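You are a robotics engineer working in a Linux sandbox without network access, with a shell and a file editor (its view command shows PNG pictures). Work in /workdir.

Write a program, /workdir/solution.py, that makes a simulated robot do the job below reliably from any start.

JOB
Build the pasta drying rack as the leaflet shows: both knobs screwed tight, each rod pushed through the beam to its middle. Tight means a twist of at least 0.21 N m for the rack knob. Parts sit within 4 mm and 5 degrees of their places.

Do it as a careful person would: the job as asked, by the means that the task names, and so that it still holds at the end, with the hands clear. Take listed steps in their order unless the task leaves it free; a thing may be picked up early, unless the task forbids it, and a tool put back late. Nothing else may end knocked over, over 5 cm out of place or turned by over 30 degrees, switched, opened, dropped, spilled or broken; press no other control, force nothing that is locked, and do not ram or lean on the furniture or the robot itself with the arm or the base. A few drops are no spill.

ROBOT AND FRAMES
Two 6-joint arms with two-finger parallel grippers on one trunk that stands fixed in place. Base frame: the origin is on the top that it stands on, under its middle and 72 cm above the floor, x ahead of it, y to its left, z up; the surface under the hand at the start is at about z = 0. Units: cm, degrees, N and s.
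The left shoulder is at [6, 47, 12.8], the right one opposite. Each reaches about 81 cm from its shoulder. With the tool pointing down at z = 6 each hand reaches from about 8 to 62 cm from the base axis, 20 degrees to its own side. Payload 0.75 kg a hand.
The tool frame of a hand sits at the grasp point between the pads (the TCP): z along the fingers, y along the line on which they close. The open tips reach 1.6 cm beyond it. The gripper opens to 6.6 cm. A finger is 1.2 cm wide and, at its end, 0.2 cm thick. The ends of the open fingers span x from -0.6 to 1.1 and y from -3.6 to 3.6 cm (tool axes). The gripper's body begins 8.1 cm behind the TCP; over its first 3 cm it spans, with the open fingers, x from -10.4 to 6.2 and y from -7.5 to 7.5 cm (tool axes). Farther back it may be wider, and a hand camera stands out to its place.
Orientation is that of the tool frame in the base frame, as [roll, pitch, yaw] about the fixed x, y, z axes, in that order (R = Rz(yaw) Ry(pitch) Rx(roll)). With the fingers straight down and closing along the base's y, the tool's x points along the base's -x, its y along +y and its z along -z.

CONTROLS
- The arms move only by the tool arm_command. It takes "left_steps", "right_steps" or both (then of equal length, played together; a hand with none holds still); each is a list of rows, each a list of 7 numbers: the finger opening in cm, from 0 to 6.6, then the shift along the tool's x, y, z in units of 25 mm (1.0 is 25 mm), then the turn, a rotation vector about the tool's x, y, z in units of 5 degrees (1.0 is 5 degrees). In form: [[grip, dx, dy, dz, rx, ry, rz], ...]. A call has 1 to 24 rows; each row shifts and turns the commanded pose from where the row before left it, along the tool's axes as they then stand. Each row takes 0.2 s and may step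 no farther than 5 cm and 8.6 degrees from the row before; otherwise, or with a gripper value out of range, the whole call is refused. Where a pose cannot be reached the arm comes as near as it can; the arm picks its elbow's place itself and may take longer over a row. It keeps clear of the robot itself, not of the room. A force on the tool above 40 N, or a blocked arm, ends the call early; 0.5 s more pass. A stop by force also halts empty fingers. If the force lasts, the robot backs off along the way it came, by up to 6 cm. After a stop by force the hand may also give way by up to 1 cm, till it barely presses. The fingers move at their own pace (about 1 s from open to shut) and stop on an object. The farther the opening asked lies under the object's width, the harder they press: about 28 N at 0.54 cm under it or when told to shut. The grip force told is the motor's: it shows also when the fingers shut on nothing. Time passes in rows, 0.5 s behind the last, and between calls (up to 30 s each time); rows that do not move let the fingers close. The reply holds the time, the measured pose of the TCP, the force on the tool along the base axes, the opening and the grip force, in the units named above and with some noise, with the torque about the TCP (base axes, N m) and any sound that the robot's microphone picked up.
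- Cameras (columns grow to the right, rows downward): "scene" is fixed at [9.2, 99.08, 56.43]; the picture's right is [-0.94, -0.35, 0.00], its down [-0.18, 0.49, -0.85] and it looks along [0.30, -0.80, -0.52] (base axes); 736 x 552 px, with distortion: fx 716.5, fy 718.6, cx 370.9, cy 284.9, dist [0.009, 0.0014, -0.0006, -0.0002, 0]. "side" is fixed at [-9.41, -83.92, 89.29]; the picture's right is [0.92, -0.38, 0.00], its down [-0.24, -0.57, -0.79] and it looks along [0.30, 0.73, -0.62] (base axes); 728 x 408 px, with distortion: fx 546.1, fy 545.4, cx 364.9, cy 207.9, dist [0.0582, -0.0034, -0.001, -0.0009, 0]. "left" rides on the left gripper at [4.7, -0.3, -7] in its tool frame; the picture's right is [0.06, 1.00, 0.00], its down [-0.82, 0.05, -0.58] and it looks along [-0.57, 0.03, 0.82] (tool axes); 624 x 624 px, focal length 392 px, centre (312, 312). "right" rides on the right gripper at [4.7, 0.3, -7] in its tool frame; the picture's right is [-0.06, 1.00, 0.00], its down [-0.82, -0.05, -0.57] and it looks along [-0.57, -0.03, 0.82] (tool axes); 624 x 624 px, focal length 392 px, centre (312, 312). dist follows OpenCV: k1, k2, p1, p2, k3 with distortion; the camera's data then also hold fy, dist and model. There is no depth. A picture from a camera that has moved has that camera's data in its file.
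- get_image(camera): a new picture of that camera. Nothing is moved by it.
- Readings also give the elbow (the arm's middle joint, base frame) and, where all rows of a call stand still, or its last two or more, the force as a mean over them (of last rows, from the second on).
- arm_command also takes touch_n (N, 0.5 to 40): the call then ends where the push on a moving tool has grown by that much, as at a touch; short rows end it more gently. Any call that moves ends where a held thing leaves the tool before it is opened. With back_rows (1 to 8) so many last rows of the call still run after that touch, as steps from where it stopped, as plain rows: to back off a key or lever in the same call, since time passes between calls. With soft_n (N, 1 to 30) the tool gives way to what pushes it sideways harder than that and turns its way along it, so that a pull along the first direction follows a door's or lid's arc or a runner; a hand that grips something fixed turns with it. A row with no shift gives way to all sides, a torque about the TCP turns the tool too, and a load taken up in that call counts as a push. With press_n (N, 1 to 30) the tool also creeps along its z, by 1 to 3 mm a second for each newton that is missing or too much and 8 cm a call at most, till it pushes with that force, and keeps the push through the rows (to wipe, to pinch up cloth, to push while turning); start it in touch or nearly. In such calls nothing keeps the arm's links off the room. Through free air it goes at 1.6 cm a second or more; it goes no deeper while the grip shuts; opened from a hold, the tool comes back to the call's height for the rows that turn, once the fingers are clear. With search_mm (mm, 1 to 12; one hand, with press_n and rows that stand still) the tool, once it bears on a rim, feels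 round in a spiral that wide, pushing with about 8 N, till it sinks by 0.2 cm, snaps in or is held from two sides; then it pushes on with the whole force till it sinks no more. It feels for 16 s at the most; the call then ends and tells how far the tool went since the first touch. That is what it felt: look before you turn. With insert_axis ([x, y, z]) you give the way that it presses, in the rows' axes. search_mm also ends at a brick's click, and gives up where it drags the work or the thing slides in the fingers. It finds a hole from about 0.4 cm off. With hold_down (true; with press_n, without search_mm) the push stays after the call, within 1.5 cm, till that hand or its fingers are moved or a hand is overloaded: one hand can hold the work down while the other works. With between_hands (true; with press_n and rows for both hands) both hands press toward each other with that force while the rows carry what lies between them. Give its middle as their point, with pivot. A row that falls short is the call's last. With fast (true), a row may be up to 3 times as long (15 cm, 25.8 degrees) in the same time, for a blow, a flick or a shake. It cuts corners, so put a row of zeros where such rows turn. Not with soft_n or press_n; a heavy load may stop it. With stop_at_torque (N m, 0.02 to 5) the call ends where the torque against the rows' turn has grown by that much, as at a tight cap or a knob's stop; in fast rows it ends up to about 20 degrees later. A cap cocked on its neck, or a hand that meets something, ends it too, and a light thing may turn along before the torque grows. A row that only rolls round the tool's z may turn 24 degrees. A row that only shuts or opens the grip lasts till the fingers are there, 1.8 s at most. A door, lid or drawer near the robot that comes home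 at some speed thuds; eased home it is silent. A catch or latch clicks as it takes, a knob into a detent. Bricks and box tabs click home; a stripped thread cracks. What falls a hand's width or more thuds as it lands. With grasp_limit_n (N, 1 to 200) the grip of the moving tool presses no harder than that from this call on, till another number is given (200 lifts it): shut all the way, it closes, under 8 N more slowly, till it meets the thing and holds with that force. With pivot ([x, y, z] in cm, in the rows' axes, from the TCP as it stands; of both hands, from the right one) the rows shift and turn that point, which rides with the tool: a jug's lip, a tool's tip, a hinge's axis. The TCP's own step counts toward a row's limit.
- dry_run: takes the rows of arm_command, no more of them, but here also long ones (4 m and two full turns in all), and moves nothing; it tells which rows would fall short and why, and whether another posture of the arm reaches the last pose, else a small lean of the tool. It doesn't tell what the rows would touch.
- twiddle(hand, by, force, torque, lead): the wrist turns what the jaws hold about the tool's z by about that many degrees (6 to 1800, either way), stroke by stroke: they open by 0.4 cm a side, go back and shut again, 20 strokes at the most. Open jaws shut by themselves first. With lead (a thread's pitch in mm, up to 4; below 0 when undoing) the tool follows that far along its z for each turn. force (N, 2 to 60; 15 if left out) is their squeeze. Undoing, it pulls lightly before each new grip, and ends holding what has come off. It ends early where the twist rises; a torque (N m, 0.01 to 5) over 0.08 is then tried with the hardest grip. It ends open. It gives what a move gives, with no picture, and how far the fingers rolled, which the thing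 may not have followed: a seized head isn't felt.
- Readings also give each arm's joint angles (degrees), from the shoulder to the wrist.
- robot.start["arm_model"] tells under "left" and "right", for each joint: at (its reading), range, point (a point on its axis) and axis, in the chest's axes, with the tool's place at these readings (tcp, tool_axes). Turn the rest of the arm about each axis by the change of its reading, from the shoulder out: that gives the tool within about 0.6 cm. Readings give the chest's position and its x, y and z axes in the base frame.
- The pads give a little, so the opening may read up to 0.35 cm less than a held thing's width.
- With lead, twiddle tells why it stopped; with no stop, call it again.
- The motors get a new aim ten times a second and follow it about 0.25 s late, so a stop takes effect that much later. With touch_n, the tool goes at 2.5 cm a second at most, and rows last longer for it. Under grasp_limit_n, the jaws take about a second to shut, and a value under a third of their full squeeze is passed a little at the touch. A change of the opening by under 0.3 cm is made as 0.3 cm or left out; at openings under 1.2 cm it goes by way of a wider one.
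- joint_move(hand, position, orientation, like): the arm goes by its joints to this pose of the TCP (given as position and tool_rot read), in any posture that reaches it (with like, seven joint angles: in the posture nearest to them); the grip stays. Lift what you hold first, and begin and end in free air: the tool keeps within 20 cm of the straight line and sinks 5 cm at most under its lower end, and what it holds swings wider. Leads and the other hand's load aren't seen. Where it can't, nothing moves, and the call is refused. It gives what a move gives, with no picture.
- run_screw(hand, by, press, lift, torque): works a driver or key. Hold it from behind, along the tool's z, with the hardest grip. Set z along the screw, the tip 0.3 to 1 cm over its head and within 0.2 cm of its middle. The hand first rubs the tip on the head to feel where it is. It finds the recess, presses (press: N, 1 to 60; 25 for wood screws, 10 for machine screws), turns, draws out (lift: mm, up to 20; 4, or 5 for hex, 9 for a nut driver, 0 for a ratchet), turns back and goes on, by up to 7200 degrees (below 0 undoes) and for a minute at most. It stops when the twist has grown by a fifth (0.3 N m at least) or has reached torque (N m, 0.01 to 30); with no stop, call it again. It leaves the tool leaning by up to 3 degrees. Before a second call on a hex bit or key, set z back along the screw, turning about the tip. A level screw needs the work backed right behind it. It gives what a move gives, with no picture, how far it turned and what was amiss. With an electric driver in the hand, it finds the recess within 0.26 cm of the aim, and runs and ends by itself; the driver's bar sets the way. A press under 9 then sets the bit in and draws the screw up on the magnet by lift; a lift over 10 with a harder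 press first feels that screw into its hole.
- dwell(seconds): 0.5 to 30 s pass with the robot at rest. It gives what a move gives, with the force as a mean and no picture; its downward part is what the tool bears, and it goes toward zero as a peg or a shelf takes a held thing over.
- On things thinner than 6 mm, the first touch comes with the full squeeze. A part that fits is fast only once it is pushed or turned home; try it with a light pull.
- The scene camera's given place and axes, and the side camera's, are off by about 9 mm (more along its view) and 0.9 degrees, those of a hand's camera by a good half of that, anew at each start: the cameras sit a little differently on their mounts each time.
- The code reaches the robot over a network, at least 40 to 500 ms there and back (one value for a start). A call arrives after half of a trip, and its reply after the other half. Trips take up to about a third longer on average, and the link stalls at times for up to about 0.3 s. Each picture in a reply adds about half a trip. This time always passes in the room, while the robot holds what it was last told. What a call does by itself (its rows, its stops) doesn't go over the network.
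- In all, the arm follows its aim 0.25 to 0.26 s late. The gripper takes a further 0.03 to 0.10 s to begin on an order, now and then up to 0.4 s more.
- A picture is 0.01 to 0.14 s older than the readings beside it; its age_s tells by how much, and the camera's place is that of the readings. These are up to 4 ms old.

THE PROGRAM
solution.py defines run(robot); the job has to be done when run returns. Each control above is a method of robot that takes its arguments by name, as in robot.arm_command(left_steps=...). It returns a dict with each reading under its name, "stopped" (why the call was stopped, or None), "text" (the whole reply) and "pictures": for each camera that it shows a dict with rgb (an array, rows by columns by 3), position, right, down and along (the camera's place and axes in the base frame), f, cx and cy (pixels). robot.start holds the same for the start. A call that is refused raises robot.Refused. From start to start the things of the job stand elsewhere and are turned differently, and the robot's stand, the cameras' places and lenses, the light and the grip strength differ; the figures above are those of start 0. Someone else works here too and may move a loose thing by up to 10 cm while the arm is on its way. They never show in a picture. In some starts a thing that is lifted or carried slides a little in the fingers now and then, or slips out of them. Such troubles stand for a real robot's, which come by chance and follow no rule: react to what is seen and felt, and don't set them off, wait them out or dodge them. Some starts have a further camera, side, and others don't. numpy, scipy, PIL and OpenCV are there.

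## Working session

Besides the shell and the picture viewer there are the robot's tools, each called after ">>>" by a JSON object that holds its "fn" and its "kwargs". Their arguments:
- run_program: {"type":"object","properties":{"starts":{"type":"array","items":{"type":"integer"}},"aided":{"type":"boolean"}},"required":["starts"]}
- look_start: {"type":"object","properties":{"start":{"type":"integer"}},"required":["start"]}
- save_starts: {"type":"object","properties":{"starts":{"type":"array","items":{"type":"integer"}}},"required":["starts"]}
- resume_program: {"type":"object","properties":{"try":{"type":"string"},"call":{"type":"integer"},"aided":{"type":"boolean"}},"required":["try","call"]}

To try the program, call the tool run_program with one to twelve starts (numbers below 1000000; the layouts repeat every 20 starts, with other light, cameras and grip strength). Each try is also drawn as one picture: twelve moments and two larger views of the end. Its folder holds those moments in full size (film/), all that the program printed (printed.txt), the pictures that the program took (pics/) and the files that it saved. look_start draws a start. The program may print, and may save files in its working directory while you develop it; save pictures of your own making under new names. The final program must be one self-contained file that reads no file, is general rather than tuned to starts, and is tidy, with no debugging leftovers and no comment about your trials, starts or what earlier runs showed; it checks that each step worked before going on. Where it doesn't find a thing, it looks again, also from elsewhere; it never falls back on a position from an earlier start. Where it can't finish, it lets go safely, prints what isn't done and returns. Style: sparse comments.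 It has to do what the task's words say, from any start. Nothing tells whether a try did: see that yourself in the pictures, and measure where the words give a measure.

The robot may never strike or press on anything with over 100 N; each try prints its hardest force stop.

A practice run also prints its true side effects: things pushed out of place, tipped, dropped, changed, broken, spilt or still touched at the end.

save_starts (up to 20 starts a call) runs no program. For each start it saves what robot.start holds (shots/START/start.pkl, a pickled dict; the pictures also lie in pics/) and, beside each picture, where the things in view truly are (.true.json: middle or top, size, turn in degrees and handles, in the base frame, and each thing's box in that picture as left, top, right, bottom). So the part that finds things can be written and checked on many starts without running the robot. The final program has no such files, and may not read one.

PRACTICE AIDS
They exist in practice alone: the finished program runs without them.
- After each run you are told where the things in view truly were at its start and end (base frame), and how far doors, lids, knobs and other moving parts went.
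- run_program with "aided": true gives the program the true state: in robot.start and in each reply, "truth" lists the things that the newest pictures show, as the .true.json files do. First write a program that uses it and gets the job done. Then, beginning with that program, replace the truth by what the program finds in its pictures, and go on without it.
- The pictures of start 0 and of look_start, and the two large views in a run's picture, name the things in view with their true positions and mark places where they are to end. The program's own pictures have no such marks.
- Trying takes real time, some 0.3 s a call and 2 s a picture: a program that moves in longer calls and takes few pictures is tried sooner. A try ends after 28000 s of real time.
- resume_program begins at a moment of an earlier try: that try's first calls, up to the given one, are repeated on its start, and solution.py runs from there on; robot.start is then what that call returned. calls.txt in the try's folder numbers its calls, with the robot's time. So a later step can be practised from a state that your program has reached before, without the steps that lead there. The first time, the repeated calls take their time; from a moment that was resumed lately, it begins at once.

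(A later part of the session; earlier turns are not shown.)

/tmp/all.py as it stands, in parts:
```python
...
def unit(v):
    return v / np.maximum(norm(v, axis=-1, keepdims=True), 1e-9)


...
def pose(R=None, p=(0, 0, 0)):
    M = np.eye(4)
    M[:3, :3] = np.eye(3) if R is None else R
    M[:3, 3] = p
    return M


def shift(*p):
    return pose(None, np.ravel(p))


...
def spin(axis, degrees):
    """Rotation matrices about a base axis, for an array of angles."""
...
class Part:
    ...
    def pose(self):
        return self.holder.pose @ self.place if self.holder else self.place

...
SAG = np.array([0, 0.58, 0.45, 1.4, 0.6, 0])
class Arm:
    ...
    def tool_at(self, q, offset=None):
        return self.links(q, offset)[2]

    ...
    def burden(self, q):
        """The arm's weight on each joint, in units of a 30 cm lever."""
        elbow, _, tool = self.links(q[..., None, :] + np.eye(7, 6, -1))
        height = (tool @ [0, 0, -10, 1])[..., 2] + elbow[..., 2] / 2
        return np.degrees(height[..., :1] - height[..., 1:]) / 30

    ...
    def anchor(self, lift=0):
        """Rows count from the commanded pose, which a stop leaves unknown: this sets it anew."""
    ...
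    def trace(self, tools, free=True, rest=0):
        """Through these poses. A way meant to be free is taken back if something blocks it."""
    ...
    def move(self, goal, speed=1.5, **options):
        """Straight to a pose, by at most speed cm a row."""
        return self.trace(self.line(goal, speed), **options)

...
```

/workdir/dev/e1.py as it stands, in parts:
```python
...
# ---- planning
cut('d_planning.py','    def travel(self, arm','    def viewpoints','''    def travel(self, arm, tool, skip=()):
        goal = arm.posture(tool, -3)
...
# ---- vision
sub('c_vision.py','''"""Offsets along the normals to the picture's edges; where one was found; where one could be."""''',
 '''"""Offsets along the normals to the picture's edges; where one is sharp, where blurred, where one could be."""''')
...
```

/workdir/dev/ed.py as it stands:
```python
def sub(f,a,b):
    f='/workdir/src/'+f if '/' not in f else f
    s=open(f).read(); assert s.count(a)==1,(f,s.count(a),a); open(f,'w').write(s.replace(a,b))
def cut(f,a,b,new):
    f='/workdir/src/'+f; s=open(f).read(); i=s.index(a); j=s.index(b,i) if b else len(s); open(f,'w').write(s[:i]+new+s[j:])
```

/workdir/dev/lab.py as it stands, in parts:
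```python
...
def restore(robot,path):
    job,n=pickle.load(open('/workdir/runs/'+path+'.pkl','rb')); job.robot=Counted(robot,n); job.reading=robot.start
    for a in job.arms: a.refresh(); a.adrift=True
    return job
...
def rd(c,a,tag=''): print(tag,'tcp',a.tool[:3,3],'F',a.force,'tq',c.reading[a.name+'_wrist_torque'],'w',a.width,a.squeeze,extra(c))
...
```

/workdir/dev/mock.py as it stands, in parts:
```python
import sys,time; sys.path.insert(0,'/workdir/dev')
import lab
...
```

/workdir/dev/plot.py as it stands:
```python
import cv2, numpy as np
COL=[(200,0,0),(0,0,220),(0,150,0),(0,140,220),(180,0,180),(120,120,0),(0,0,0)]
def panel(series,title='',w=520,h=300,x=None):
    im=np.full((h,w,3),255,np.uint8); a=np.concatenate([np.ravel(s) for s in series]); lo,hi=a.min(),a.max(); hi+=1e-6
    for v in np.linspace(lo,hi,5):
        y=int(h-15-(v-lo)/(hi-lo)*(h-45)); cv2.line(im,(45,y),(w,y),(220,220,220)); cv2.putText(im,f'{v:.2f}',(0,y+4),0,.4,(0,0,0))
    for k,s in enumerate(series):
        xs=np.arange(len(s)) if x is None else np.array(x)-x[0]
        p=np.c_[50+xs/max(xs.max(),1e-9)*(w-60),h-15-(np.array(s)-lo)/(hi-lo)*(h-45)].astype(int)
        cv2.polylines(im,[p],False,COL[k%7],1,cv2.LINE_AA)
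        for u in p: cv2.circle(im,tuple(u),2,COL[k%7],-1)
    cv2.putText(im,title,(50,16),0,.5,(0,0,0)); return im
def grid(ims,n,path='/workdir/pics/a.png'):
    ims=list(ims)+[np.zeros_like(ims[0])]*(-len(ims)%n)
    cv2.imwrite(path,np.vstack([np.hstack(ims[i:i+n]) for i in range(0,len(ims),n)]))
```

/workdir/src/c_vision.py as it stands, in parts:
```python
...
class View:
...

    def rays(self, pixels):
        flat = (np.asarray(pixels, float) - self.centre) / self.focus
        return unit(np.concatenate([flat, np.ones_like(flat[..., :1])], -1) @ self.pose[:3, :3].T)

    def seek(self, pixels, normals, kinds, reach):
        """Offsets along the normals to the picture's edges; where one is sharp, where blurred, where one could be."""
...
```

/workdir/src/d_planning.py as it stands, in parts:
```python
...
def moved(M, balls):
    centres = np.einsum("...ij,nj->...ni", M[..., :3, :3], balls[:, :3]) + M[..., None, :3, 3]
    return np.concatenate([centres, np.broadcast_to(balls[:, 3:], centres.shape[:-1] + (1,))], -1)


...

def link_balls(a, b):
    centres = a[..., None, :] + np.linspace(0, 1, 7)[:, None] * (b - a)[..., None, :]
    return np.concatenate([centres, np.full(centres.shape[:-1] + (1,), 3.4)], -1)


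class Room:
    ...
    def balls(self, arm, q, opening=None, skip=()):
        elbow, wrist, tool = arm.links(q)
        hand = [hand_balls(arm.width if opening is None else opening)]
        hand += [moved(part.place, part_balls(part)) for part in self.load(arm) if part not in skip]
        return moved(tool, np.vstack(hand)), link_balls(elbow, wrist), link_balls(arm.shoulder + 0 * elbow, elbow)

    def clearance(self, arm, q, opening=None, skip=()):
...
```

View /workdir/runs/052_start66/film.png

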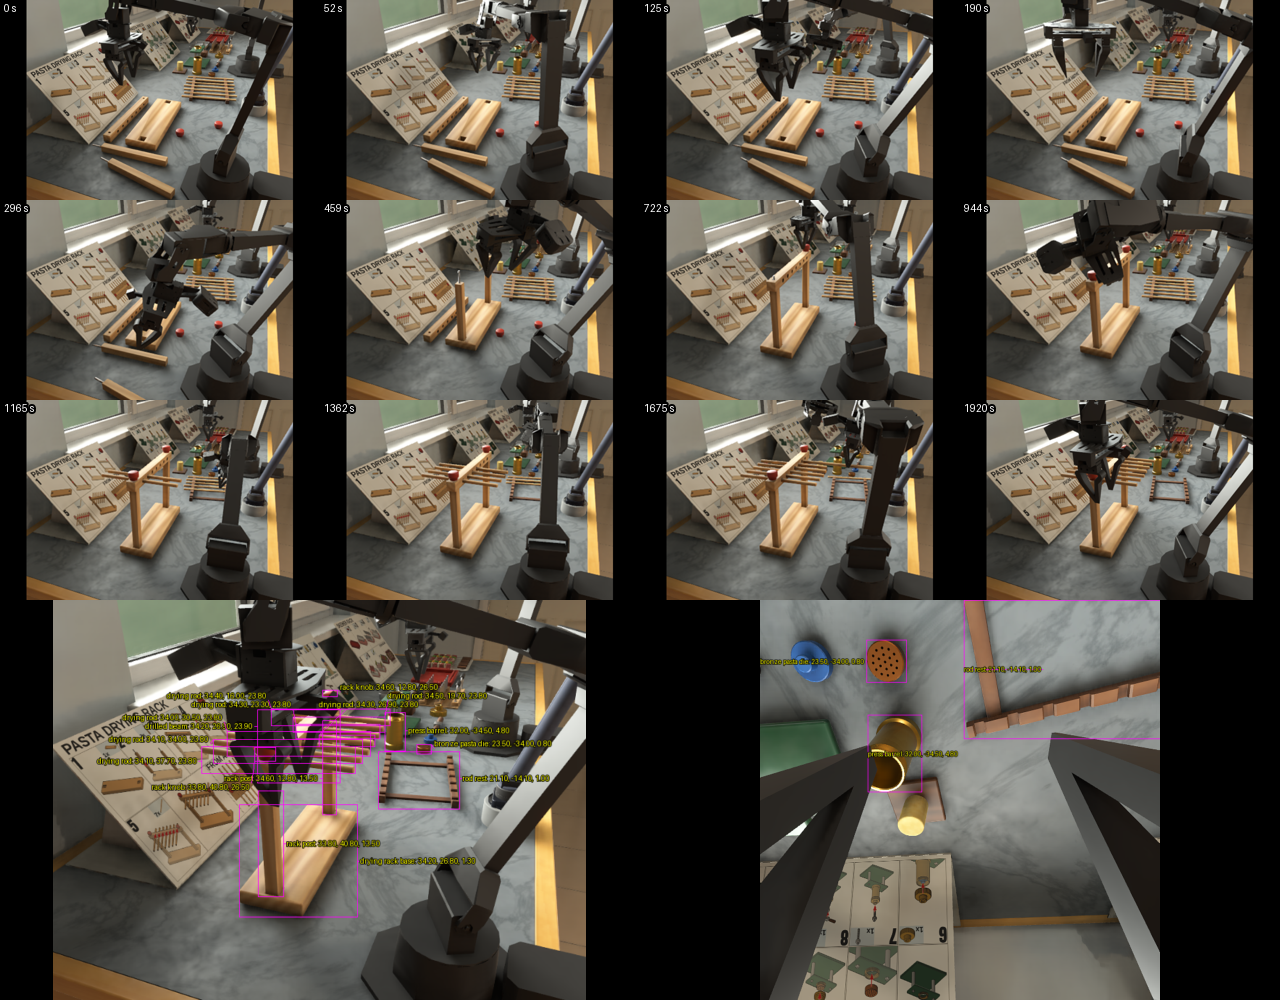

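```bash
cd /workdir; python - <<'EOF'
import cv2,numpy as np
a=[cv2.imread(f'runs/052_start66/film/{n}.png') for n in ('10_1675s','08_1165s')]
b=[cv2.imread(f'start0/pics/000_{n}.png') for n in ('side',)]
print([x.shape for x in a+b])
im=np.hstack(a); im=(255*(im/255.)**0.6).astype(np.uint8); cv2.imwrite('pics/a.png',im)
EOF
grep -E " 167[0-9]\.| 116[0-9]\." runs/052_start66/trace.txt | cut -c1-130
```

```text
[(400, 640, 3), (400, 640, 3), (408, 728, 3)]
637 dwe l 0 1160.8 [24.75, -5.52, 21.45] [60.4, 39.7, 0.0, 37.3, 29.0, 95.9, 104.6] F [-3.8, 6.9, -2.7] w 6.56 0.1 [-0.2 -1.   0.9
639 arm l 1 1162.1 [24.77, -5.56, 21.37] [60.4, 39.9, 0.0, 37.1, 29.0, 95.9, 104.3] F [-3.9, 7.2, -2.8] w 2.75 0.0 [-0.2 -1.   0.9
640 arm l 10 1164.7 [15.71, -9.68, 6.31] [83.9, 43.9, 0.0, 54.7, -10.9, 74.0, 99.5] F [-0.3, -1.3, 0.7] w 2.75 0.1 [-0.2 -1.   0.9
641 dwe l 0 1165.7 [15.73, -9.67, 6.25] [83.9, 44.0, 0.0, 54.8, -11.0, 73.8, 99.5] F [-0.1, -2.5, 1.4] w 2.75 0.1 [-0.2 -0.2  0.8 
643 arm l 5 1167.6 [16.83, -10.52, 3.16] [82.9, 46.9, 0.0, 55.3, -11.3, 68.9, 99.4] F [-0.6, -0.8, 1.9] w 2.75 0.1 [-0.2 -0.2  0.8
644 arm l 4 1169.0 [16.83, -10.57, 2.45] [82.9, 47.5, 0.0, 55.7, -11.4, 68.0, 99.6] F [-0.1, -0.5, 1.6] w 2.75 0.0 [-0.2 -0.3  0.6
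966 arm l 6 1670.0 [14.79, 19.61, 23.91] [78.8, -14.9, 0.0, 104.4, -9.6, 89.0, 81.7] F [-0.4, 1.8, -1.2] w 0.86 32.5 [ 0.1  0.4 -0
969 arm l 6 1672.3 [16.42, 19.43, 24.62] [74.8, -14.3, 0.0, 102.3, -8.2, 89.2, 77.6] F [0.0, 2.9, -1.6] w 0.86 33.4 [ 0.1  0.3  0.
972 arm l 3 1674.0 [16.87, 19.31, 25.23] [74.0, -13.6, 0.0, 100.5, -8.2, 90.4, 76.7] F [-2.5, 3.4, -2.2] w 0.86 32.8 [ 0.1  0.2  0
973 arm l 3 1675.1 [16.73, 19.31, 25.17] [74.3, -13.6, 0.0, 100.6, -8.2, 90.5, 76.8] F [1.0, -2.6, 1.9] w 0.86 33.1 [ 0.2  0.2 -0.
974 arm l 3 1676.3 [16.82, 19.26, 25.11] [74.2, -13.6, 0.0, 100.8, -8.2, 90.1, 76.6] F [-0.6, -3.0, 1.3] w 0.86 33.3 [ 0.1  0.1 -0
975 arm l 3 1677.5 [16.83, 19.18, 25.21] [74.2, -13.6, 0.0, 100.6, -8.2, 90.1, 76.8] F [1.3, 0.5, -2.2] w 0.86 32.9 [ 0.   0.1 -0.
976 arm l 3 1678.6 [16.88, 19.35, 25.11] [74.0, -13.6, 0.0, 100.8, -8.2, 90.3, 76.6] F [0.5, -1.5, 0.0] w 0.86 33.1 [-0.   0.1 -0.
977 arm l 3 1679.8 [16.85, 19.27, 25.22] [74.1, -13.6, 0.0, 100.6, -8.2, 90.3, 76.7] F [0.4, -0.8, -1.2] w 0.86 32.5 [ 0.   0.1 -0
```

View /workdir/pics/a.png

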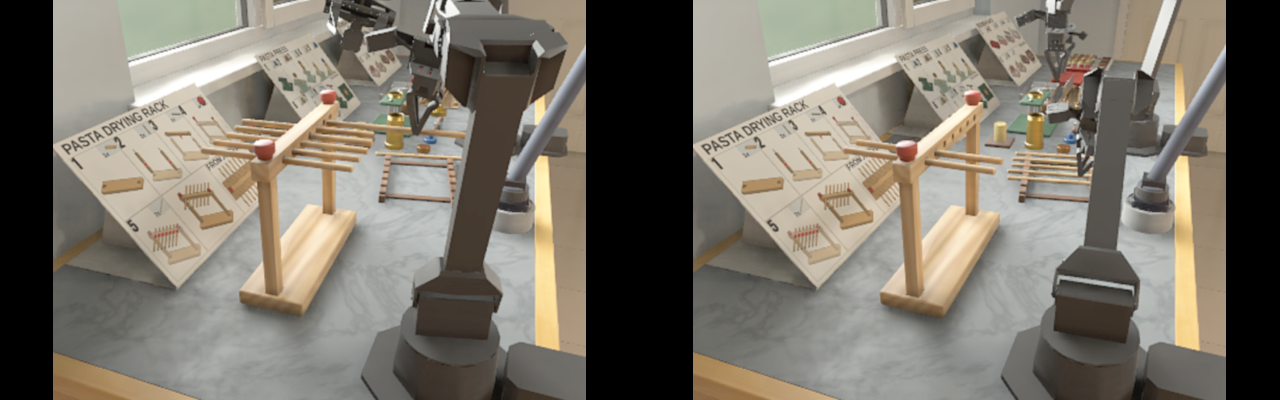

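View /workdir/start0/pics/000_side.png

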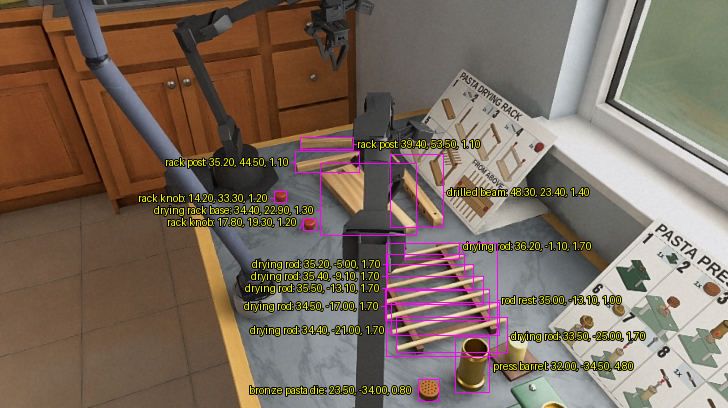

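```bash
cd /workdir; cat > /tmp/e.py <<'EOF'
import sys; sys.path.insert(0,'/workdir/dev')
from ed import *
f='d_planning.py'
sub(f,'''def link_balls(a, b):
    centres = a[..., None, :] + np.linspace(0, 1, 7)[:, None] * (b - a)[..., None, :]''','''def link_balls(a, b, count=7):
    centres = a[..., None, :] + np.linspace(0, 1, count)[:, None] * (b - a)[..., None, :]''')
sub(f,'''        return moved(tool, np.vstack(hand)), link_balls(elbow, wrist), link_balls(arm.shoulder + 0 * elbow, elbow)
''','''        upper, axle = link_balls(arm.shoulder + 0 * elbow, elbow), 3 * spin(2, np.asarray(q)[..., 0])[..., 1]
        fore = np.concatenate([upper[..., 3:-1, :], link_balls(elbow - axle, elbow + axle, 2), link_balls(elbow, wrist)], -2)
        return moved(tool, np.vstack(hand)), fore, upper
''')
sub('c_vision.py','''    def rays(self, pixels):
        flat = (np.asarray(pixels, float) - self.centre) / self.focus
        return unit(np.concatenate([flat, np.ones_like(flat[..., :1])], -1) @ self.pose[:3, :3].T)

''','')
EOF
python /tmp/e.py; (python dev/mock.py 0 2 4 6 8 10 12 14 16 18 > /tmp/m0b.txt 2>&1 &) ; python dev/mock.py 1 3 5 7 9 11 13 15 17 19 > /tmp/m1b.txt 2>&1; sleep 15; grep -h FAIL /tmp/m[01]b.txt | cut -c1-300; for f in m0 m0b m1 m1b; do awk '{n=gsub(/ H/,""); printf "%s:%d ",$1,n} END{print ""}' /tmp/$f.txt; done
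```

```text
19 11s slack 4 [40.  2.] s[ 0.  13.5  0. ] 4.7 -90 (0, 0)/5 (0, 0)/21 H (0, 0)/3 (0, 0)/16 (0, 0)/4 FAIL rod 3: no clear way for the left arm
0:1 2:4 4:4 6:0 8:0 10:3 12:1 14:2 16:4 18:0 
0:1 2:4 4:4 6:1 8:0 10:3 12:1 14:2 16:4 18:0 
1:0 3:4 5:2 7:2 9:4 11:3 13:4 15:3 17:3 19:4 
1:0 3:4 5:2 7:2 9:4 11:3 13:4 15:3 17:3 19:1 
```

```bash
cd /workdir; echo 65; sed -n '/## rod 7/,/in hand/p' runs/052_start65/printed.txt | cut -c1-150 | head -30; echo 74; sed -n '/## the right post/,/foot/p' runs/052_start74/printed.txt | cut -c1-150 | grep -v found | head -24;  echo 77; sed -n '/## the left post/,/checkpoint/p' runs/052_start77/printed.txt | cut -c1-150 | grep -v found | head -50
```

```text
65
## rod 7
f637   anchor right True [ 0.1  -0.77  1.22  0.6   1.44  0.86]
f638   locate rod 1.0 142 [-0.12  0.32 -0.03 -0.    0.   -0.02] 0.06
rod 7: there is no room to take the rod
f639   base 0.94 [-0.09  0.02  0.02  0.06  0.13 -0.07]
f642   found rod 0.98 [ 29.18 -28.95   1.7 ]
f643   both 1.0 0.97 0 [ 0.3   0.06  0.04 -0.01 -0.26 -0.01] [ 0.32  0.16 -0.18  0.15 -0.35  0.2 ]
f665   inspect rod -10.8 18 0.08 0.06 [-10.59  -0.    -0.52  -0.01  -4.21   0.23]
f666   locate rod 1.0 142 [-0.13  0.12 -0.03  0.   -0.    0.08] 0.06
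rod 7: there is no room to take the rod
f667   base 0.93 [-0.09  0.01 -0.01  0.02  0.04 -0.05]
f671   found rod 0.99 [ 29.14 -28.93   1.69]
f672   both 1.0 0.91 0 [ 0.26  0.05  0.02 -0.09  0.51 -0.03] [-0.19  0.17 -0.06  0.13  0.16  0.36]
f694   inspect rod -10.8 17 0.07 0.06 [-10.51  -0.    -0.52   0.01  -3.88  -0.43]
f695   locate rod 1.0 142 [-0.04  0.05 -0.01  0.   -0.    0.09] 0.06
f696   locate rod 0.98 101 [ 0.08 -0.02  0.02 -0.   -0.01  0.08] 0.1
f696   grasp off [-0.07  0.03  0.14  0.24 -0.1   0.15] t 1880.8
f697   in hand rod 1.0 75 [-0.03 -0.02  0.14 -0.    0.2  -0.24]
74
## the right post
f35   locate post 0.99 125 [-0.   -0.06  0.09  0.02  0.    0.  ] 0.05
f35   stud 0.3
f36   locate post 0.97 75 [ 0.02  0.04 -0.1  -0.09  0.01  0.  ] 0.1
f36   grasp off [ 0.06 -0.02  0.02  0.29  0.2   0.14] t 208.8
f54   in hand post 0.2 4 [-0.66 -0.1  -0.03  0.14 -6.17 -0.06]
the right post: cannot see how the post sits in the hand
f55   base 0.99 [ 0.01 -0.01 -0.01 -0.05  0.03 -0.05]
f89   rack 0.97 307 [-0.09 -0.06  0.02 -0.01 -0.    0.03]
f90   inspect post -14.0 14 0.1 0.3 [-0.   -0.07 -0.    0.27  0.08  0.09]
f91   locate post 1.0 126 [ 0.01 -0.07  0.1  -0.02  0.    0.  ] 0.06
f91   stud 0.35
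f92   locate post 1.0 77 [ 0.02  0.02 -0.13 -0.    0.02  0.  ] 0.1
f92   grasp off [ 0.15 -0.    0.09 -0.08 -0.03  0.47] t 317.6
f100   in hand post 1.0 34 [ -0.94   0.1   -0.09   0.14 -15.29  -0.04]
f101   in hand post 1.0 32 [-0.    0.13  0.01  0.07 -0.05  0.01]
f119   in hand post 0.76 26 [-0.    0.11  0.    0.06  0.01  0.01]
f120   rack 1.0 69 [ 0.    0.    0.02 -0.   -0.   -0.07]
f120   foot [ 0.   -0.02 -1.22]
77
## the left post
f42   locate post 0.99 125 [-0.03 -0.1  -0.01 -0.16  0.    0.  ] 0.06
f42   stud 0.3
f43   locate post 0.97 74 [-0.03 -0.03 -0.24 -0.11  0.04  0.  ] 0.1
f43   grasp off [-0.01  0.01  0.01 -0.09  0.01 -0.08] t 316.4
f61   in hand post 0.53 9 [ -1.18   0.12  -0.1   -0.19 -16.41   0.08]
the left post: cannot see how the post sits in the hand
f61   anchor left True [-0.15  0.04  0.17  0.29 -0.18  0.39]
f61   anchor right True [-0.18  0.21  1.02  1.   -1.14  0.41]
f62   base 0.94 [-0.25  0.03 -0.02  0.02 -0.17  0.09]
f91   rack 0.99 382 [ 0.06 -0.05 -0.09  0.    0.   -0.18]
f92   inspect post 14.0 15 0.12 0.1 [ 0.05 -0.09 -0.01  0.31 -0.21  0.16]
f93   locate post 0.99 125 [-0.03 -0.09 -0.03 -0.21  0.    0.  ] 0.06
f93   stud 0.27
f94   locate post 0.97 73 [-0.04 -0.05 -0.23  0.    0.04  0.  ] 0.1
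f94   grasp off [ 0.02  0.    0.08 -0.1  -0.01 -0.19] t 439.3
f112   in hand post 0.57 19 [ -1.11  -0.05  -0.12  -0.34 -14.98   0.1 ]
f130   in hand post 0.47 15 [ -1.57   0.04  -0.19  -0.03 -20.62   0.01]
the left post: cannot see how the post sits in the hand
f131   base 0.9 [-0.06  0.06  0.02  0.04 -0.12  0.15]
f158   rack 0.99 387 [ 0.09 -0.05 -0.09 -0.    0.01 -0.07]
f159   inspect post 14.0 13 0.1 0.1 [ 0.08 -0.09  0.    0.24 -0.01  0.01]
f160   locate post 1.0 126 [-0.03 -0.1   0.02 -0.1   0.    0.  ] 0.05
f160   stud 0.3
f161   locate post 1.0 76 [-0.03 -0.04 -0.26 -0.02  0.04  0.  ] 0.1
f161   grasp off [-0.03 -0.02 -0.08  0.2   0.04 -0.07] t 564.1
f162   in hand post 0.9 45 [ 0.01 -0.04  0.04 -0.03  0.39  0.  ]
f163   in hand post 0.9 46 [-0.   -0.04  0.02 -0.06  0.01  0.03]
f164   in hand post 1.0 50 [ 0.   -0.04 -0.04 -0.04 -0.03  0.02]
f165   rack 1.0 113 [-0.07  0.03 -0.06  0.01  0.   -0.01]
f165   foot [ 0.11  0.09 -1.22]
f166   rack 0.96 350 [ 0.08  0.01 -0.1  -0.02  0.   -0.05]
f167   inspect post 14.0 213 0.94 0.07 [ 0.18 -0.04  0.04  0.22  0.49 -1.02]
== checkpoint c3 call 275 t 621.0
```

```bash
cd /workdir; cat dev/f.py; python dev/f.py 052_start77 3 0.65 44 100 118 && cp pics/a.png pics/b.png; python dev/f.py 052_start74 3 0.65 37 99 100; python - <<'EOF'
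import cv2,numpy as np
cv2.imwrite('/workdir/pics/a.png',np.vstack([cv2.imread('/workdir/pics/b.png'),cv2.imread('/workdir/pics/a.png')]))
EOF
```

```text
# usage: f.py RUN NCOLS SCALE fit[:view] | vN ...
import sys; sys.path.insert(0,'/workdir/dev')
from lab import *
from plot import grid
run=sorted(glob.glob('/workdir/runs/'+sys.argv[1]+'*'),key=len)[0]; D=pickle.load(open(run+'/views.pkl','rb')); F=pickle.load(open(run+'/fits.pkl','rb')); ims=[]; sc=float(sys.argv[3])
for a in sys.argv[4:]:
    if a[0]=='v': items=[(int(a[1:]),[])]
    else:
        n,_,k=a.partition(':'); items=F[int(n)-1]; items=[items[int(k)]] if k else items
    for i,ps in items:
        v=revive(D[i]); parts=[Part(k,v.pose@M) for k,M,_ in ps]
        im=marked(v,[p for p,x in zip(parts,ps) if x[2]],parts)
        im=cv2.resize(im,None,fx=sc,fy=sc,interpolation=cv2.INTER_AREA); cv2.putText(im,'%s v%d c%d %s'%(a,i,D[i]['call'],D[i]['arm']),(4,14),0,.5,(255,255,0),1,cv2.LINE_AA); ims.append(im)
grid(ims,int(sys.argv[2]))
```

View /workdir/pics/a.png

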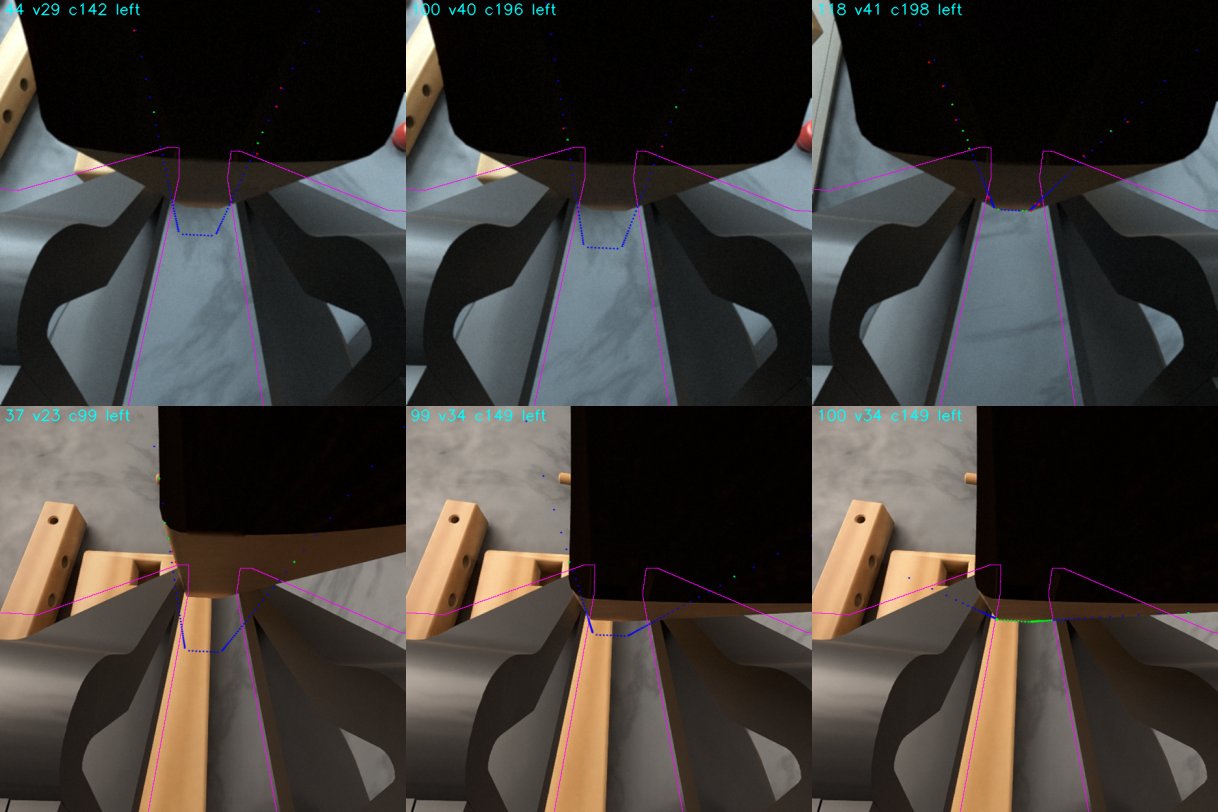

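```bash
cd /workdir; for d in runs/05[12]_start*; do echo "${d##*start}: $(grep 'in hand post' $d/printed.txt | sed 's/.*post //; s/\[//; s/\]//' | awk '{printf "%s/%s/%.0f ",$1,$2,$7}')"; done; python dev/f.py 052_start77 3 0.65 43 162 164
```

```text
49: 0.98/47/-0 1.0/48/-0 0.96/46/-0 1.0/49/0 0.98/46/0 1.0/48/-0 
53: 1.0/54/0 0.98/53/-0 0.96/51/-0 1.0/52/0 1.0/51/0 1.0/53/-0 
54: 0.98/48/-3 1.0/48/0 1.0/49/-0 0.88/43/0 0.92/45/-0 1.0/50/0 
55: 0.98/50/-0 0.98/52/-0 0.96/50/-0 1.0/52/-0 1.0/53/0 1.0/54/-0 
56: 1.0/50/0 1.0/48/0 1.0/50/-0 0.98/49/0 0.96/49/0 1.0/51/-0 1.0/50/2 1.0/50/0 1.0/49/0 
57: 1.0/49/1 1.0/48/0 0.98/48/0 1.0/48/3 1.0/48/-0 0.98/48/0 0.68/26/-15 0.43/10/-22 0.96/46/0 0.98/46/0 1.0/48/-0 
58: 1.0/49/-0 0.96/47/0 1.0/49/-0 1.0/49/0 0.98/48/-0 1.0/49/-0 
59: 1.0/51/-0 0.98/50/-0 0.98/50/0 1.0/51/-1 0.98/50/0 1.0/51/-0 1.0/51/2 1.0/51/0 0.98/51/-0 
61: 0.96/48/0 1.0/51/0 0.9/46/-0 1.0/50/0 1.0/50/0 0.98/51/-0 
62: 0.94/44/2 1.0/51/-0 0.92/47/0 0.94/47/1 0.98/50/0 0.94/49/-0 1.0/52/-0 1.0/52/-0 1.0/52/-0 
63: 0.94/50/-0 1.0/52/0 0.94/49/-0 0.94/49/1 1.0/52/0 0.98/50/-0 1.0/53/-0 0.98/52/-0 1.0/54/-0 
64: 0.96/48/0 0.94/48/-0 0.94/49/0 1.0/51/-0 0.96/46/-0 0.98/49/0 
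65: 1.0/50/0 1.0/49/-0 0.98/49/0 1.0/52/0 1.0/52/-0 1.0/52/0 
66: 0.98/48/0 0.96/46/0 1.0/49/-0 0.98/48/2 0.98/47/0 0.96/45/-0 0.98/45/0 1.0/46/-0 1.0/48/-0 
67: 0.9/47/-0 0.88/45/0 0.96/49/0 1.0/51/0 1.0/48/0 0.98/52/-0 
68: 1.0/49/0 0.98/47/0 0.96/49/-0 1.0/50/1 1.0/49/0 0.98/50/-0 0.92/48/3 1.0/52/0 0.98/48/-0 0.9/47/0 0.89/46/-0 1.0/53/0 
69: 0.9/49/-0 0.86/53/-0 0.91/47/0 0.91/49/0 0.93/49/0 0.94/49/-0 
70: 0.92/33/-16 0.97/39/-0 0.7/27/0 1.0/51/0 1.0/50/0 1.0/51/-0 
71: 0.94/49/-0 1.0/49/0 0.98/51/-0 1.0/53/-1 0.96/47/0 0.98/52/-1 
72: 1.0/48/0 0.98/48/-0 0.92/42/0 0.96/46/2 0.98/49/0 1.0/48/0 0.96/46/2 1.0/49/0 1.0/49/0 1.0/49/3 0.98/48/0 1.0/48/-0 
73: 0.92/42/0 0.98/46/0 0.9/42/-0 1.0/50/0 1.0/50/0 1.0/51/-0 
74: 0.2/4/-6 1.0/34/-15 1.0/32/-0 0.76/26/0 1.0/47/0 0.98/47/-0 1.0/47/-0 
77: 0.88/43/0 1.0/48/0 0.98/48/0 0.53/9/-16 0.57/19/-15 0.47/15/-21 0.9/45/0 0.9/46/0 1.0/50/-0 
80: 0.98/50/-0 0.96/48/-0 0.96/47/-0 1.0/52/0 1.0/52/0 1.0/52/-0 
```

View /workdir/pics/a.png

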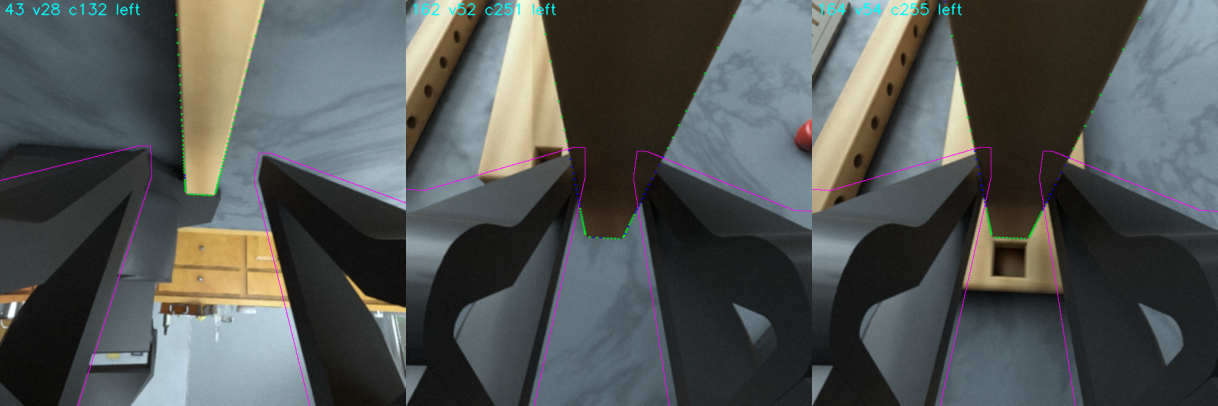

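```bash
cd /workdir; awk '$1>=133 && $1<=146' runs/052_start77/trace.txt | cut -c1-170; echo; awk '$1>=186 && $1<=198' runs/052_start77/trace.txt | cut -c1-170; echo; awk '$1>=241 && $1<=251' runs/052_start77/trace.txt | cut -c1-170; echo;  awk '$1>=91 && $1<=99' runs/052_start74/trace.txt | cut -c1-170
```

```text
133 arm l 6 313.6 [21.37, 39.58, 3.07] [17.3, 6.4, 0.0, 133.4, 7.5, 76.6, -170.4] F [0.8, 1.0, 2.3] w 4.2 0.0 [-0.1  0.2  0.1  0.  -0.2 -0.1]
134 arm l 4 315.1 [21.22, 39.46, 2.35] [17.6, 7.5, 0.0, 134.0, 7.7, 74.9, -170.4] F [1.3, 0.8, 1.4] w 4.2 0.1 [-0.1 -0.   0.   0.1  0.1 -0.1]
135 arm l 3 316.4 [21.03, 39.57, 2.4] [17.4, 7.0, 0.0, 134.4, 7.8, 74.9, -170.4] F [3.3, -1.5, -2.5] w 4.2 0.1 [-0.2  0.2 -0.2  0.1  0.1 -0.1]
136 arm l 1 317.8 [21.0, 39.58, 2.4] [17.4, 7.0, 0.0, 134.5, 7.8, 74.9, -170.4] F [3.2, -1.3, -0.4] w 2.11 31.2 [-0.2  0.1 -0.2 -0.   0.1 -0.1]
137 arm l 4 319.3 [21.19, 39.35, 8.38] [17.5, -2.4, 0.0, 130.6, 7.8, 87.3, -167.4] F [3.4, -4.2, -6.6] w 2.13 30.6 [-0.2  0.1 -0.2 -0.   0.1 -0.1]
138 arm l 24 325.1 [29.21, 31.7, 13.9] [9.3, -10.4, 0.0, 126.4, 36.1, 74.6, -62.4] F [1.1, 0.4, -1.5] w 2.11 31.0 [-0.4  0.2 -0.4 -0.6 -0.1 -0.5]
139 arm l 24 330.6 [29.75, 35.3, 14.43] [-8.6, -13.3, 0.0, 135.8, 51.3, 76.1, 36.0] F [-0.1, -0.5, 0.4] w 2.11 31.0 [-0.4  0.2 -0.4 -0.6 -0.1 -0.5]
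140 arm l 4 332.2 [27.26, 36.45, 13.09] [-13.4, -13.2, 0.0, 140.5, 50.8, 79.5, 50.5] F [0.0, -0.3, 0.6] w 2.11 30.9 [-0.4  0.2 -0.4 -0.6 -0.1 -0.5]
141 arm l 3 333.5 [27.67, 36.53, 13.18] [-13.4, -13.3, 0.0, 140.2, 51.1, 78.7, 51.7] F [-0.5, 0.4, -2.5] w 2.11 30.9 [-0.3  0.2 -0.2 -0.2  0.2 -0. ]
143 arm l 24 340.1 [28.8, 32.45, 16.33] [9.1, -17.9, 0.0, 127.5, 34.4, 73.3, -35.9] F [0.4, 0.4, 1.0] w 2.11 30.2 [-0.3 -0.  -0.2 -0.   0.  -0.4]
144 arm l 24 345.8 [21.94, 38.59, 7.93] [16.2, -2.9, 0.0, 130.9, 10.6, 84.1, -151.9] F [0.3, -0.6, -0.4] w 2.11 30.8 [-0.3 -0.  -0.2 -0.   0.  -0.4]
145 arm l 6 347.7 [21.29, 39.53, 7.39] [17.0, -0.6, 0.0, 131.1, 7.8, 85.6, -167.6] F [3.3, -5.8, 0.9] w 2.11 31.4 [-0.3 -0.  -0.2 -0.   0.  -0.4]
146 arm l 10 350.4 [21.24, 40.02, 2.58] [16.8, 6.8, 0.0, 134.2, 6.7, 75.3, -171.8] F [0.9, 0.6, 2.2] w 2.11 31.4 [-0.2  0.1 -0.3 -0.7 -0.2 -1.2]

186 dwe l 0 435.5 [24.37, 40.01, 6.53] [14.9, 5.4, 0.0, 125.5, 5.8, 85.7, -170.6] F [0.6, -0.1, 1.3] w 4.2 0.0 [-0.2  0.1 -0.1 -0.1  0.1 -0.2]
188 arm l 6 437.8 [21.57, 40.08, 2.99] [16.2, 6.6, 0.0, 133.3, 6.7, 76.6, -171.2] F [1.6, -0.1, 1.8] w 4.2 0.0 [-0.2  0.1 -0.1 -0.1  0.1 -0.2]
189 arm l 4 439.3 [21.25, 40.01, 2.34] [16.5, 7.3, 0.0, 134.3, 7.1, 74.9, -171.0] F [0.5, 0.5, 2.0] w 4.2 0.1 [-0.1 -0.1 -0.  -0.1  0.3 -0. ]
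190 arm l 1 440.7 [21.2, 40.01, 2.32] [16.5, 7.3, 0.0, 134.3, 7.1, 74.9, -171.0] F [2.0, 0.4, 4.3] w 2.11 30.7 [-0.1 -0.   0.  -0.1  0.1 -0.1]
191 arm l 5 442.4 [21.57, 39.74, 8.28] [16.7, -2.2, 0.0, 130.3, 7.1, 87.0, -167.9] F [5.0, -4.6, -7.8] w 2.13 30.9 [-0.1 -0.   0.  -0.1  0.1 -0.1]
192 arm l 24 448.2 [25.38, 31.85, 16.05] [4.4, -10.5, 0.0, 128.7, 43.0, 88.2, -71.0] F [-0.3, 0.0, 1.4] w 2.11 31.1 [-0.4 -0.1 -0.3 -0.4 -0.4 -0.8]
193 arm l 24 453.7 [24.32, 33.85, 11.65] [-4.2, -9.4, 0.0, 140.0, 47.1, 81.3, 30.5] F [4.3, -0.8, -1.7] w 2.11 31.1 [-0.4 -0.1 -0.3 -0.4 -0.4 -0.8]
194 arm l 5 455.4 [27.38, 36.42, 13.05] [-13.4, -13.3, 0.0, 140.7, 51.2, 78.9, 49.9] F [3.1, 0.2, -1.2] w 2.11 31.4 [-0.4 -0.1 -0.3 -0.4 -0.4 -0.8]
195 arm l 3 456.8 [27.39, 36.26, 13.17] [-13.2, -13.5, 0.0, 140.7, 51.5, 78.9, 50.8] F [0.6, 0.5, -1.8] w 2.11 31.1 [-0.2 -0.  -0.2 -0.2 -0.3  0.1]
197 arm l 9 460.0 [37.57, 36.79, 12.87] [-3.1, -0.3, 0.0, 118.1, 38.9, 71.8, 68.8] F [-1.9, -0.6, -1.5] w 2.11 30.8 [-0.2 -0.1 -0.3 -0.3 -0.3  0.1]

241 dwe l 0 560.4 [24.75, 36.94, 6.49] [19.7, 7.1, 0.0, 123.1, 9.1, 85.6, -166.5] F [0.7, 0.4, 1.8] w 4.2 0.1 [-0.2  0.2 -0.6 -0.2  0.1 -0.3]
243 arm l 6 562.8 [21.83, 37.14, 2.83] [21.5, 8.3, 0.0, 131.0, 10.0, 76.3, -167.3] F [0.7, -0.5, 1.6] w 4.2 0.1 [-0.2  0.2 -0.6 -0.2  0.1 -0.3]
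244 arm l 3 564.1 [21.5, 37.07, 2.46] [21.8, 8.6, 0.0, 131.7, 10.3, 75.4, -167.0] F [1.2, -0.2, 2.3] w 4.2 0.0 [-0.2  0.1 -0.5  0.   0.  -0.1]
245 arm l 1 565.5 [21.42, 37.01, 2.41] [21.8, 8.6, 0.0, 131.9, 10.6, 75.1, -167.1] F [1.3, 0.4, 6.0] w 2.11 30.7 [-0.2  0.1 -0.6  0.1  0.1 -0.3]
246 arm l 5 567.2 [21.01, 37.05, 8.1] [21.9, -0.4, 0.0, 129.2, 10.5, 87.0, -164.1] F [0.1, 0.3, -2.8] w 2.11 31.2 [-0.2  0.1 -0.6  0.1  0.1 -0.3]
247 arm l 24 573.0 [20.9, 34.97, 14.63] [9.9, -13.9, 0.0, 130.3, 27.8, 92.7, -57.3] F [2.8, -0.4, -0.8] w 2.11 30.6 [-0.4  0.2 -0.1 -0.2 -0.2 -0.3]
248 arm l 24 578.5 [26.83, 36.0, 13.11] [-11.8, -13.5, 0.0, 140.2, 49.9, 79.6, 42.4] F [0.6, 1.1, 1.6] w 2.11 31.3 [-0.4  0.2 -0.1 -0.2 -0.2 -0.3]
249 arm l 3 579.8 [27.38, 36.29, 12.99] [-13.3, -13.2, 0.0, 141.0, 51.6, 78.6, 50.3] F [1.7, 0.8, 0.0] w 2.11 30.8 [-0.4  0.2 -0.1 -0.2 -0.2 -0.3]
250 arm l 3 581.2 [27.45, 36.42, 13.25] [-13.7, -13.2, 0.0, 140.4, 51.4, 79.5, 50.5] F [-0.4, -0.8, -2.0] w 2.11 30.9 [-0.6  0.2  0.2 -0.4 -0.5  0. ]

92 arm l 6 207.5 [21.68, 53.73, 2.82] [-17.8, 6.9, 0.0, 133.2, -4.8, 76.2, 171.6] F [1.8, -0.5, 1.4] w 4.21 0.2 [ 0.2 -0.1  0.1 -0.2 -0.1  0.2]
93 arm l 3 208.8 [21.4, 53.8, 2.25] [-18.1, 7.4, 0.0, 134.0, -5.0, 74.8, 171.6] F [1.0, -0.5, 2.3] w 4.21 0.1 [-0.  -0.2  0.3 -0.1 -0.2  0.1]
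94 arm l 1 210.0 [21.35, 53.85, 2.24] [-18.3, 7.4, 0.0, 134.0, -5.0, 74.8, 171.6] F [2.7, -0.2, 4.2] w 2.12 32.8 [-0.1 -0.2  0.3 -0.  -0.4  0.1]
95 arm l 5 211.7 [21.55, 54.36, 8.18] [-18.6, -1.9, 0.0, 130.1, -5.8, 87.0, 168.9] F [4.2, 7.3, -8.3] w 2.15 32.2 [-0.1 -0.2  0.3 -0.  -0.4  0.1]
96 arm l 24 217.4 [28.77, 25.55, 15.66] [17.5, -16.0, 0.0, 132.9, 51.8, 60.4, 95.6] F [-2.8, 0.7, -0.8] w 2.12 33.1 [ 0.4 -0.3  0.2  0.8 -0.8  0.7]
97 arm l 5 219.1 [31.73, 13.62, 14.59] [33.1, -0.1, 0.0, 125.9, 77.5, 45.5, 74.3] F [-2.6, 2.2, -0.1] w 2.12 32.9 [ 0.4 -0.3  0.2  0.8 -0.8  0.7]
98 arm l 3 220.3 [32.31, 14.02, 14.6] [32.2, -0.1, 0.0, 125.8, 77.4, 45.3, 72.3] F [2.7, -1.0, -2.5] w 2.12 32.6 [-0.3 -0.   0.2  0.1 -0.6 -0.2]
```

```bash
cd /workdir; cat > /tmp/t.py <<'EOF'
import re,glob,numpy as np
def nums(s): return [float(x) for x in re.findall(r'-?\d+\.?\d*(?:e-?\d+)?',s)]
out=[]
for d in sorted(glob.glob('runs/05[12]_start*')):
    T=[nums(l) for l in open(d+'/trace.txt') if ' arm l ' in l]; L=open(d+'/printed.txt').read().split('\n')
    for i,l in enumerate(L):
        if 'grasp off' in l and 'in hand post' in L[i+1]+L[i+2]:
            t=nums(l)[-1]; k=next(j for j,r in enumerate(T) if r[2]>t+.05); r=T[k+1]; h=next(x for x in L[i+1:i+3] if 'in hand' in x)
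            out.append((np.hypot(r[3]-6,r[4]-47),d[-2:],r[3:6],r[6:13],r[13:16],T[k][16],r[16],round(nums(h)[7])))
for o in sorted(out)[:22]: print('%.1f'%o[0],*o[1:])
print([o[-1] for o in sorted(out)[22:]])
EOF
python /tmp/t.py; python dev/f.py 052_start74 2 1 v21 v22
```

```text
16.8 70 [21.53, 40.67, 8.05] [13.0, -4.3, 0.0, 132.3, 7.7, 84.9, -162.9] [5.4, -5.1, -7.8] 2.13 2.13 -16
17.0 74 [21.01, 54.89, 7.86] [-19.6, -2.3, 0.0, 131.3, -6.9, 85.7, 165.7] [6.4, 8.9, -9.6] 2.12 2.15 -15
17.0 77 [21.19, 39.35, 8.38] [17.5, -2.4, 0.0, 130.6, 7.8, 87.3, -167.4] [3.4, -4.2, -6.6] 2.11 2.13 -16
17.0 57 [21.18, 39.33, 8.12] [17.5, -1.7, 0.0, 130.6, 7.9, 87.0, -167.8] [4.9, -5.3, -7.9] 2.11 2.15 -15
17.2 77 [21.57, 39.74, 8.28] [16.7, -2.2, 0.0, 130.3, 7.1, 87.0, -167.9] [5.0, -4.6, -7.8] 2.11 2.13 -15
17.2 74 [21.55, 54.36, 8.18] [-18.6, -1.9, 0.0, 130.1, -5.8, 87.0, 168.9] [4.2, 7.3, -8.3] 2.12 2.15 -6
17.6 54 [22.04, 54.2, 8.14] [-19.7, -1.2, 0.0, 129.2, -3.9, 87.0, 164.0] [7.0, 7.5, -9.7] 2.12 2.14 -3
17.9 58 [17.86, 60.45, 7.73] [-34.6, -2.7, 0.0, 131.7, -12.6, 83.6, 164.5] [-0.7, 1.1, -3.3] 2.11 2.11 0
18.0 77 [21.01, 37.05, 8.1] [21.9, -0.4, 0.0, 129.2, 10.5, 87.0, -164.1] [0.1, 0.3, -2.8] 2.11 2.11 0
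18.2 72 [23.84, 43.51, 7.91] [8.0, 0.7, 0.0, 127.7, 2.8, 87.3, -169.5] [0.0, 0.8, -3.2] 2.11 2.11 3
18.3 72 [22.76, 54.4, 7.77] [-7.8, -2.1, 0.0, 131.3, -14.8, 83.8, 160.9] [-0.1, 0.3, -3.7] 2.11 2.11 0
19.2 49 [23.87, 40.07, 7.79] [16.0, 1.6, 0.0, 126.4, 5.0, 86.7, -167.4] [0.3, -0.1, -3.5] 2.11 2.11 0
19.5 69 [24.19, 39.97, 8.06] [15.8, 1.3, 0.0, 125.8, 5.2, 86.9, -167.8] [0.5, -0.3, -4.5] 2.13 2.13 0
19.7 66 [20.67, 60.21, 7.5] [-24.1, -1.0, 0.0, 130.6, -17.9, 81.8, 152.6] [-0.6, -0.1, -3.7] 2.11 2.11 0
19.8 59 [25.11, 41.68, 7.88] [2.5, 1.6, 0.0, 126.8, 12.9, 85.9, -167.3] [0.7, 0.0, -3.6] 2.11 2.11 0
20.3 71 [22.05, 34.52, 7.7] [27.5, 2.9, 0.0, 125.3, 10.5, 86.1, -160.4] [-0.3, -0.3, -3.9] 2.13 2.13 -1
20.5 68 [26.37, 44.66, 8.18] [5.9, 4.7, 0.0, 122.1, 0.7, 89.7, -169.9] [0.8, 0.0, -3.0] 2.12 2.12 0
21.1 54 [27.04, 47.94, 8.43] [-6.4, 5.8, 0.0, 120.6, 4.0, 91.1, 171.3] [-0.3, 0.4, -3.7] 2.14 2.14 0
21.1 61 [20.56, 62.28, 7.48] [-33.7, 1.8, 0.0, 126.2, -13.6, 83.1, 164.6] [0.8, -0.4, -3.7] 2.11 2.11 0
21.2 74 [27.23, 47.54, 8.43] [-2.1, 6.3, 0.0, 119.9, 0.7, 91.4, -172.3] [-0.6, -1.0, -4.4] 2.12 2.12 0
21.6 57 [27.41, 49.61, 8.43] [0.5, 6.4, 0.0, 120.0, -8.0, 90.9, 170.1] [0.9, -0.4, -2.2] 2.11 2.11 1
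21.7 56 [27.16, 42.33, 7.55] [4.4, 3.9, 0.0, 123.1, 8.8, 85.1, -167.5] [0.4, 0.6, -4.2] 2.1 2.1 0
[0, 0, 0, 0, 0, 0, 0, 0, 0, 0, 0, 0, 0, 0, 0, 0, 0, 0, 0, 0, -1, 2, 0, 0, 0, 0, 0, 0, 0, 0]
```

View /workdir/pics/a.png

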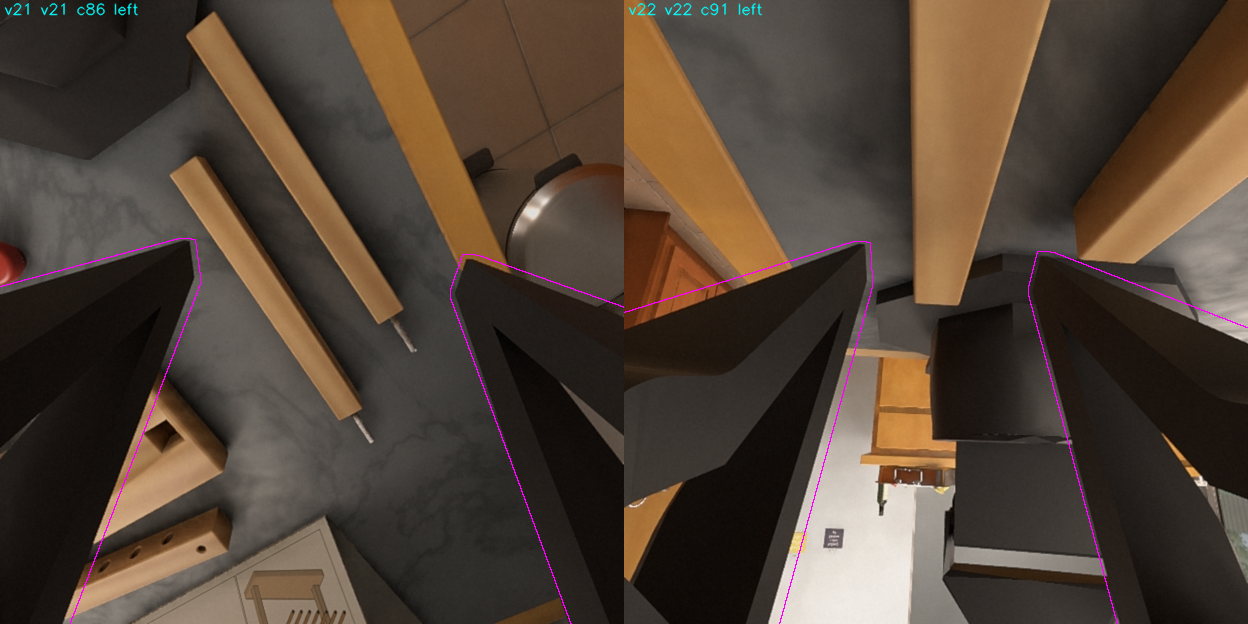

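```bash
cd /workdir; cat > solution.py <<'EOF'
import sys,time; sys.path.insert(0,'/workdir/dev')
from lab import *
def run(robot):
    c=restore(robot,'052_start77/c2'); a=c.left; a.grip=0; a.command=a.tool_at(a.read_joints-SAG*a.burden(a.joints),0); a.anchor(); ims=[]
    T=a.tool
    for k in range(1,8):
        a.move(shift(k*Z)@T,0.5,free=False,rest=2); rd(c,a,k)
        if k in (3,7):
            r=robot.get_image(camera='scene'); ims.append(r['pictures']['scene']['rgb'][:,:,::-1])
        r=robot.get_image(camera='left'); print([(t['centre'],t['tilt'],t['foot_top_z']) for t in r['truth'] if 'post' in t['name']])
    cv2.imwrite('/workdir/pics/a.png',(255*(np.hstack(ims)/255.)**.6).astype(np.uint8))
EOF
```

```text
(no output)
```

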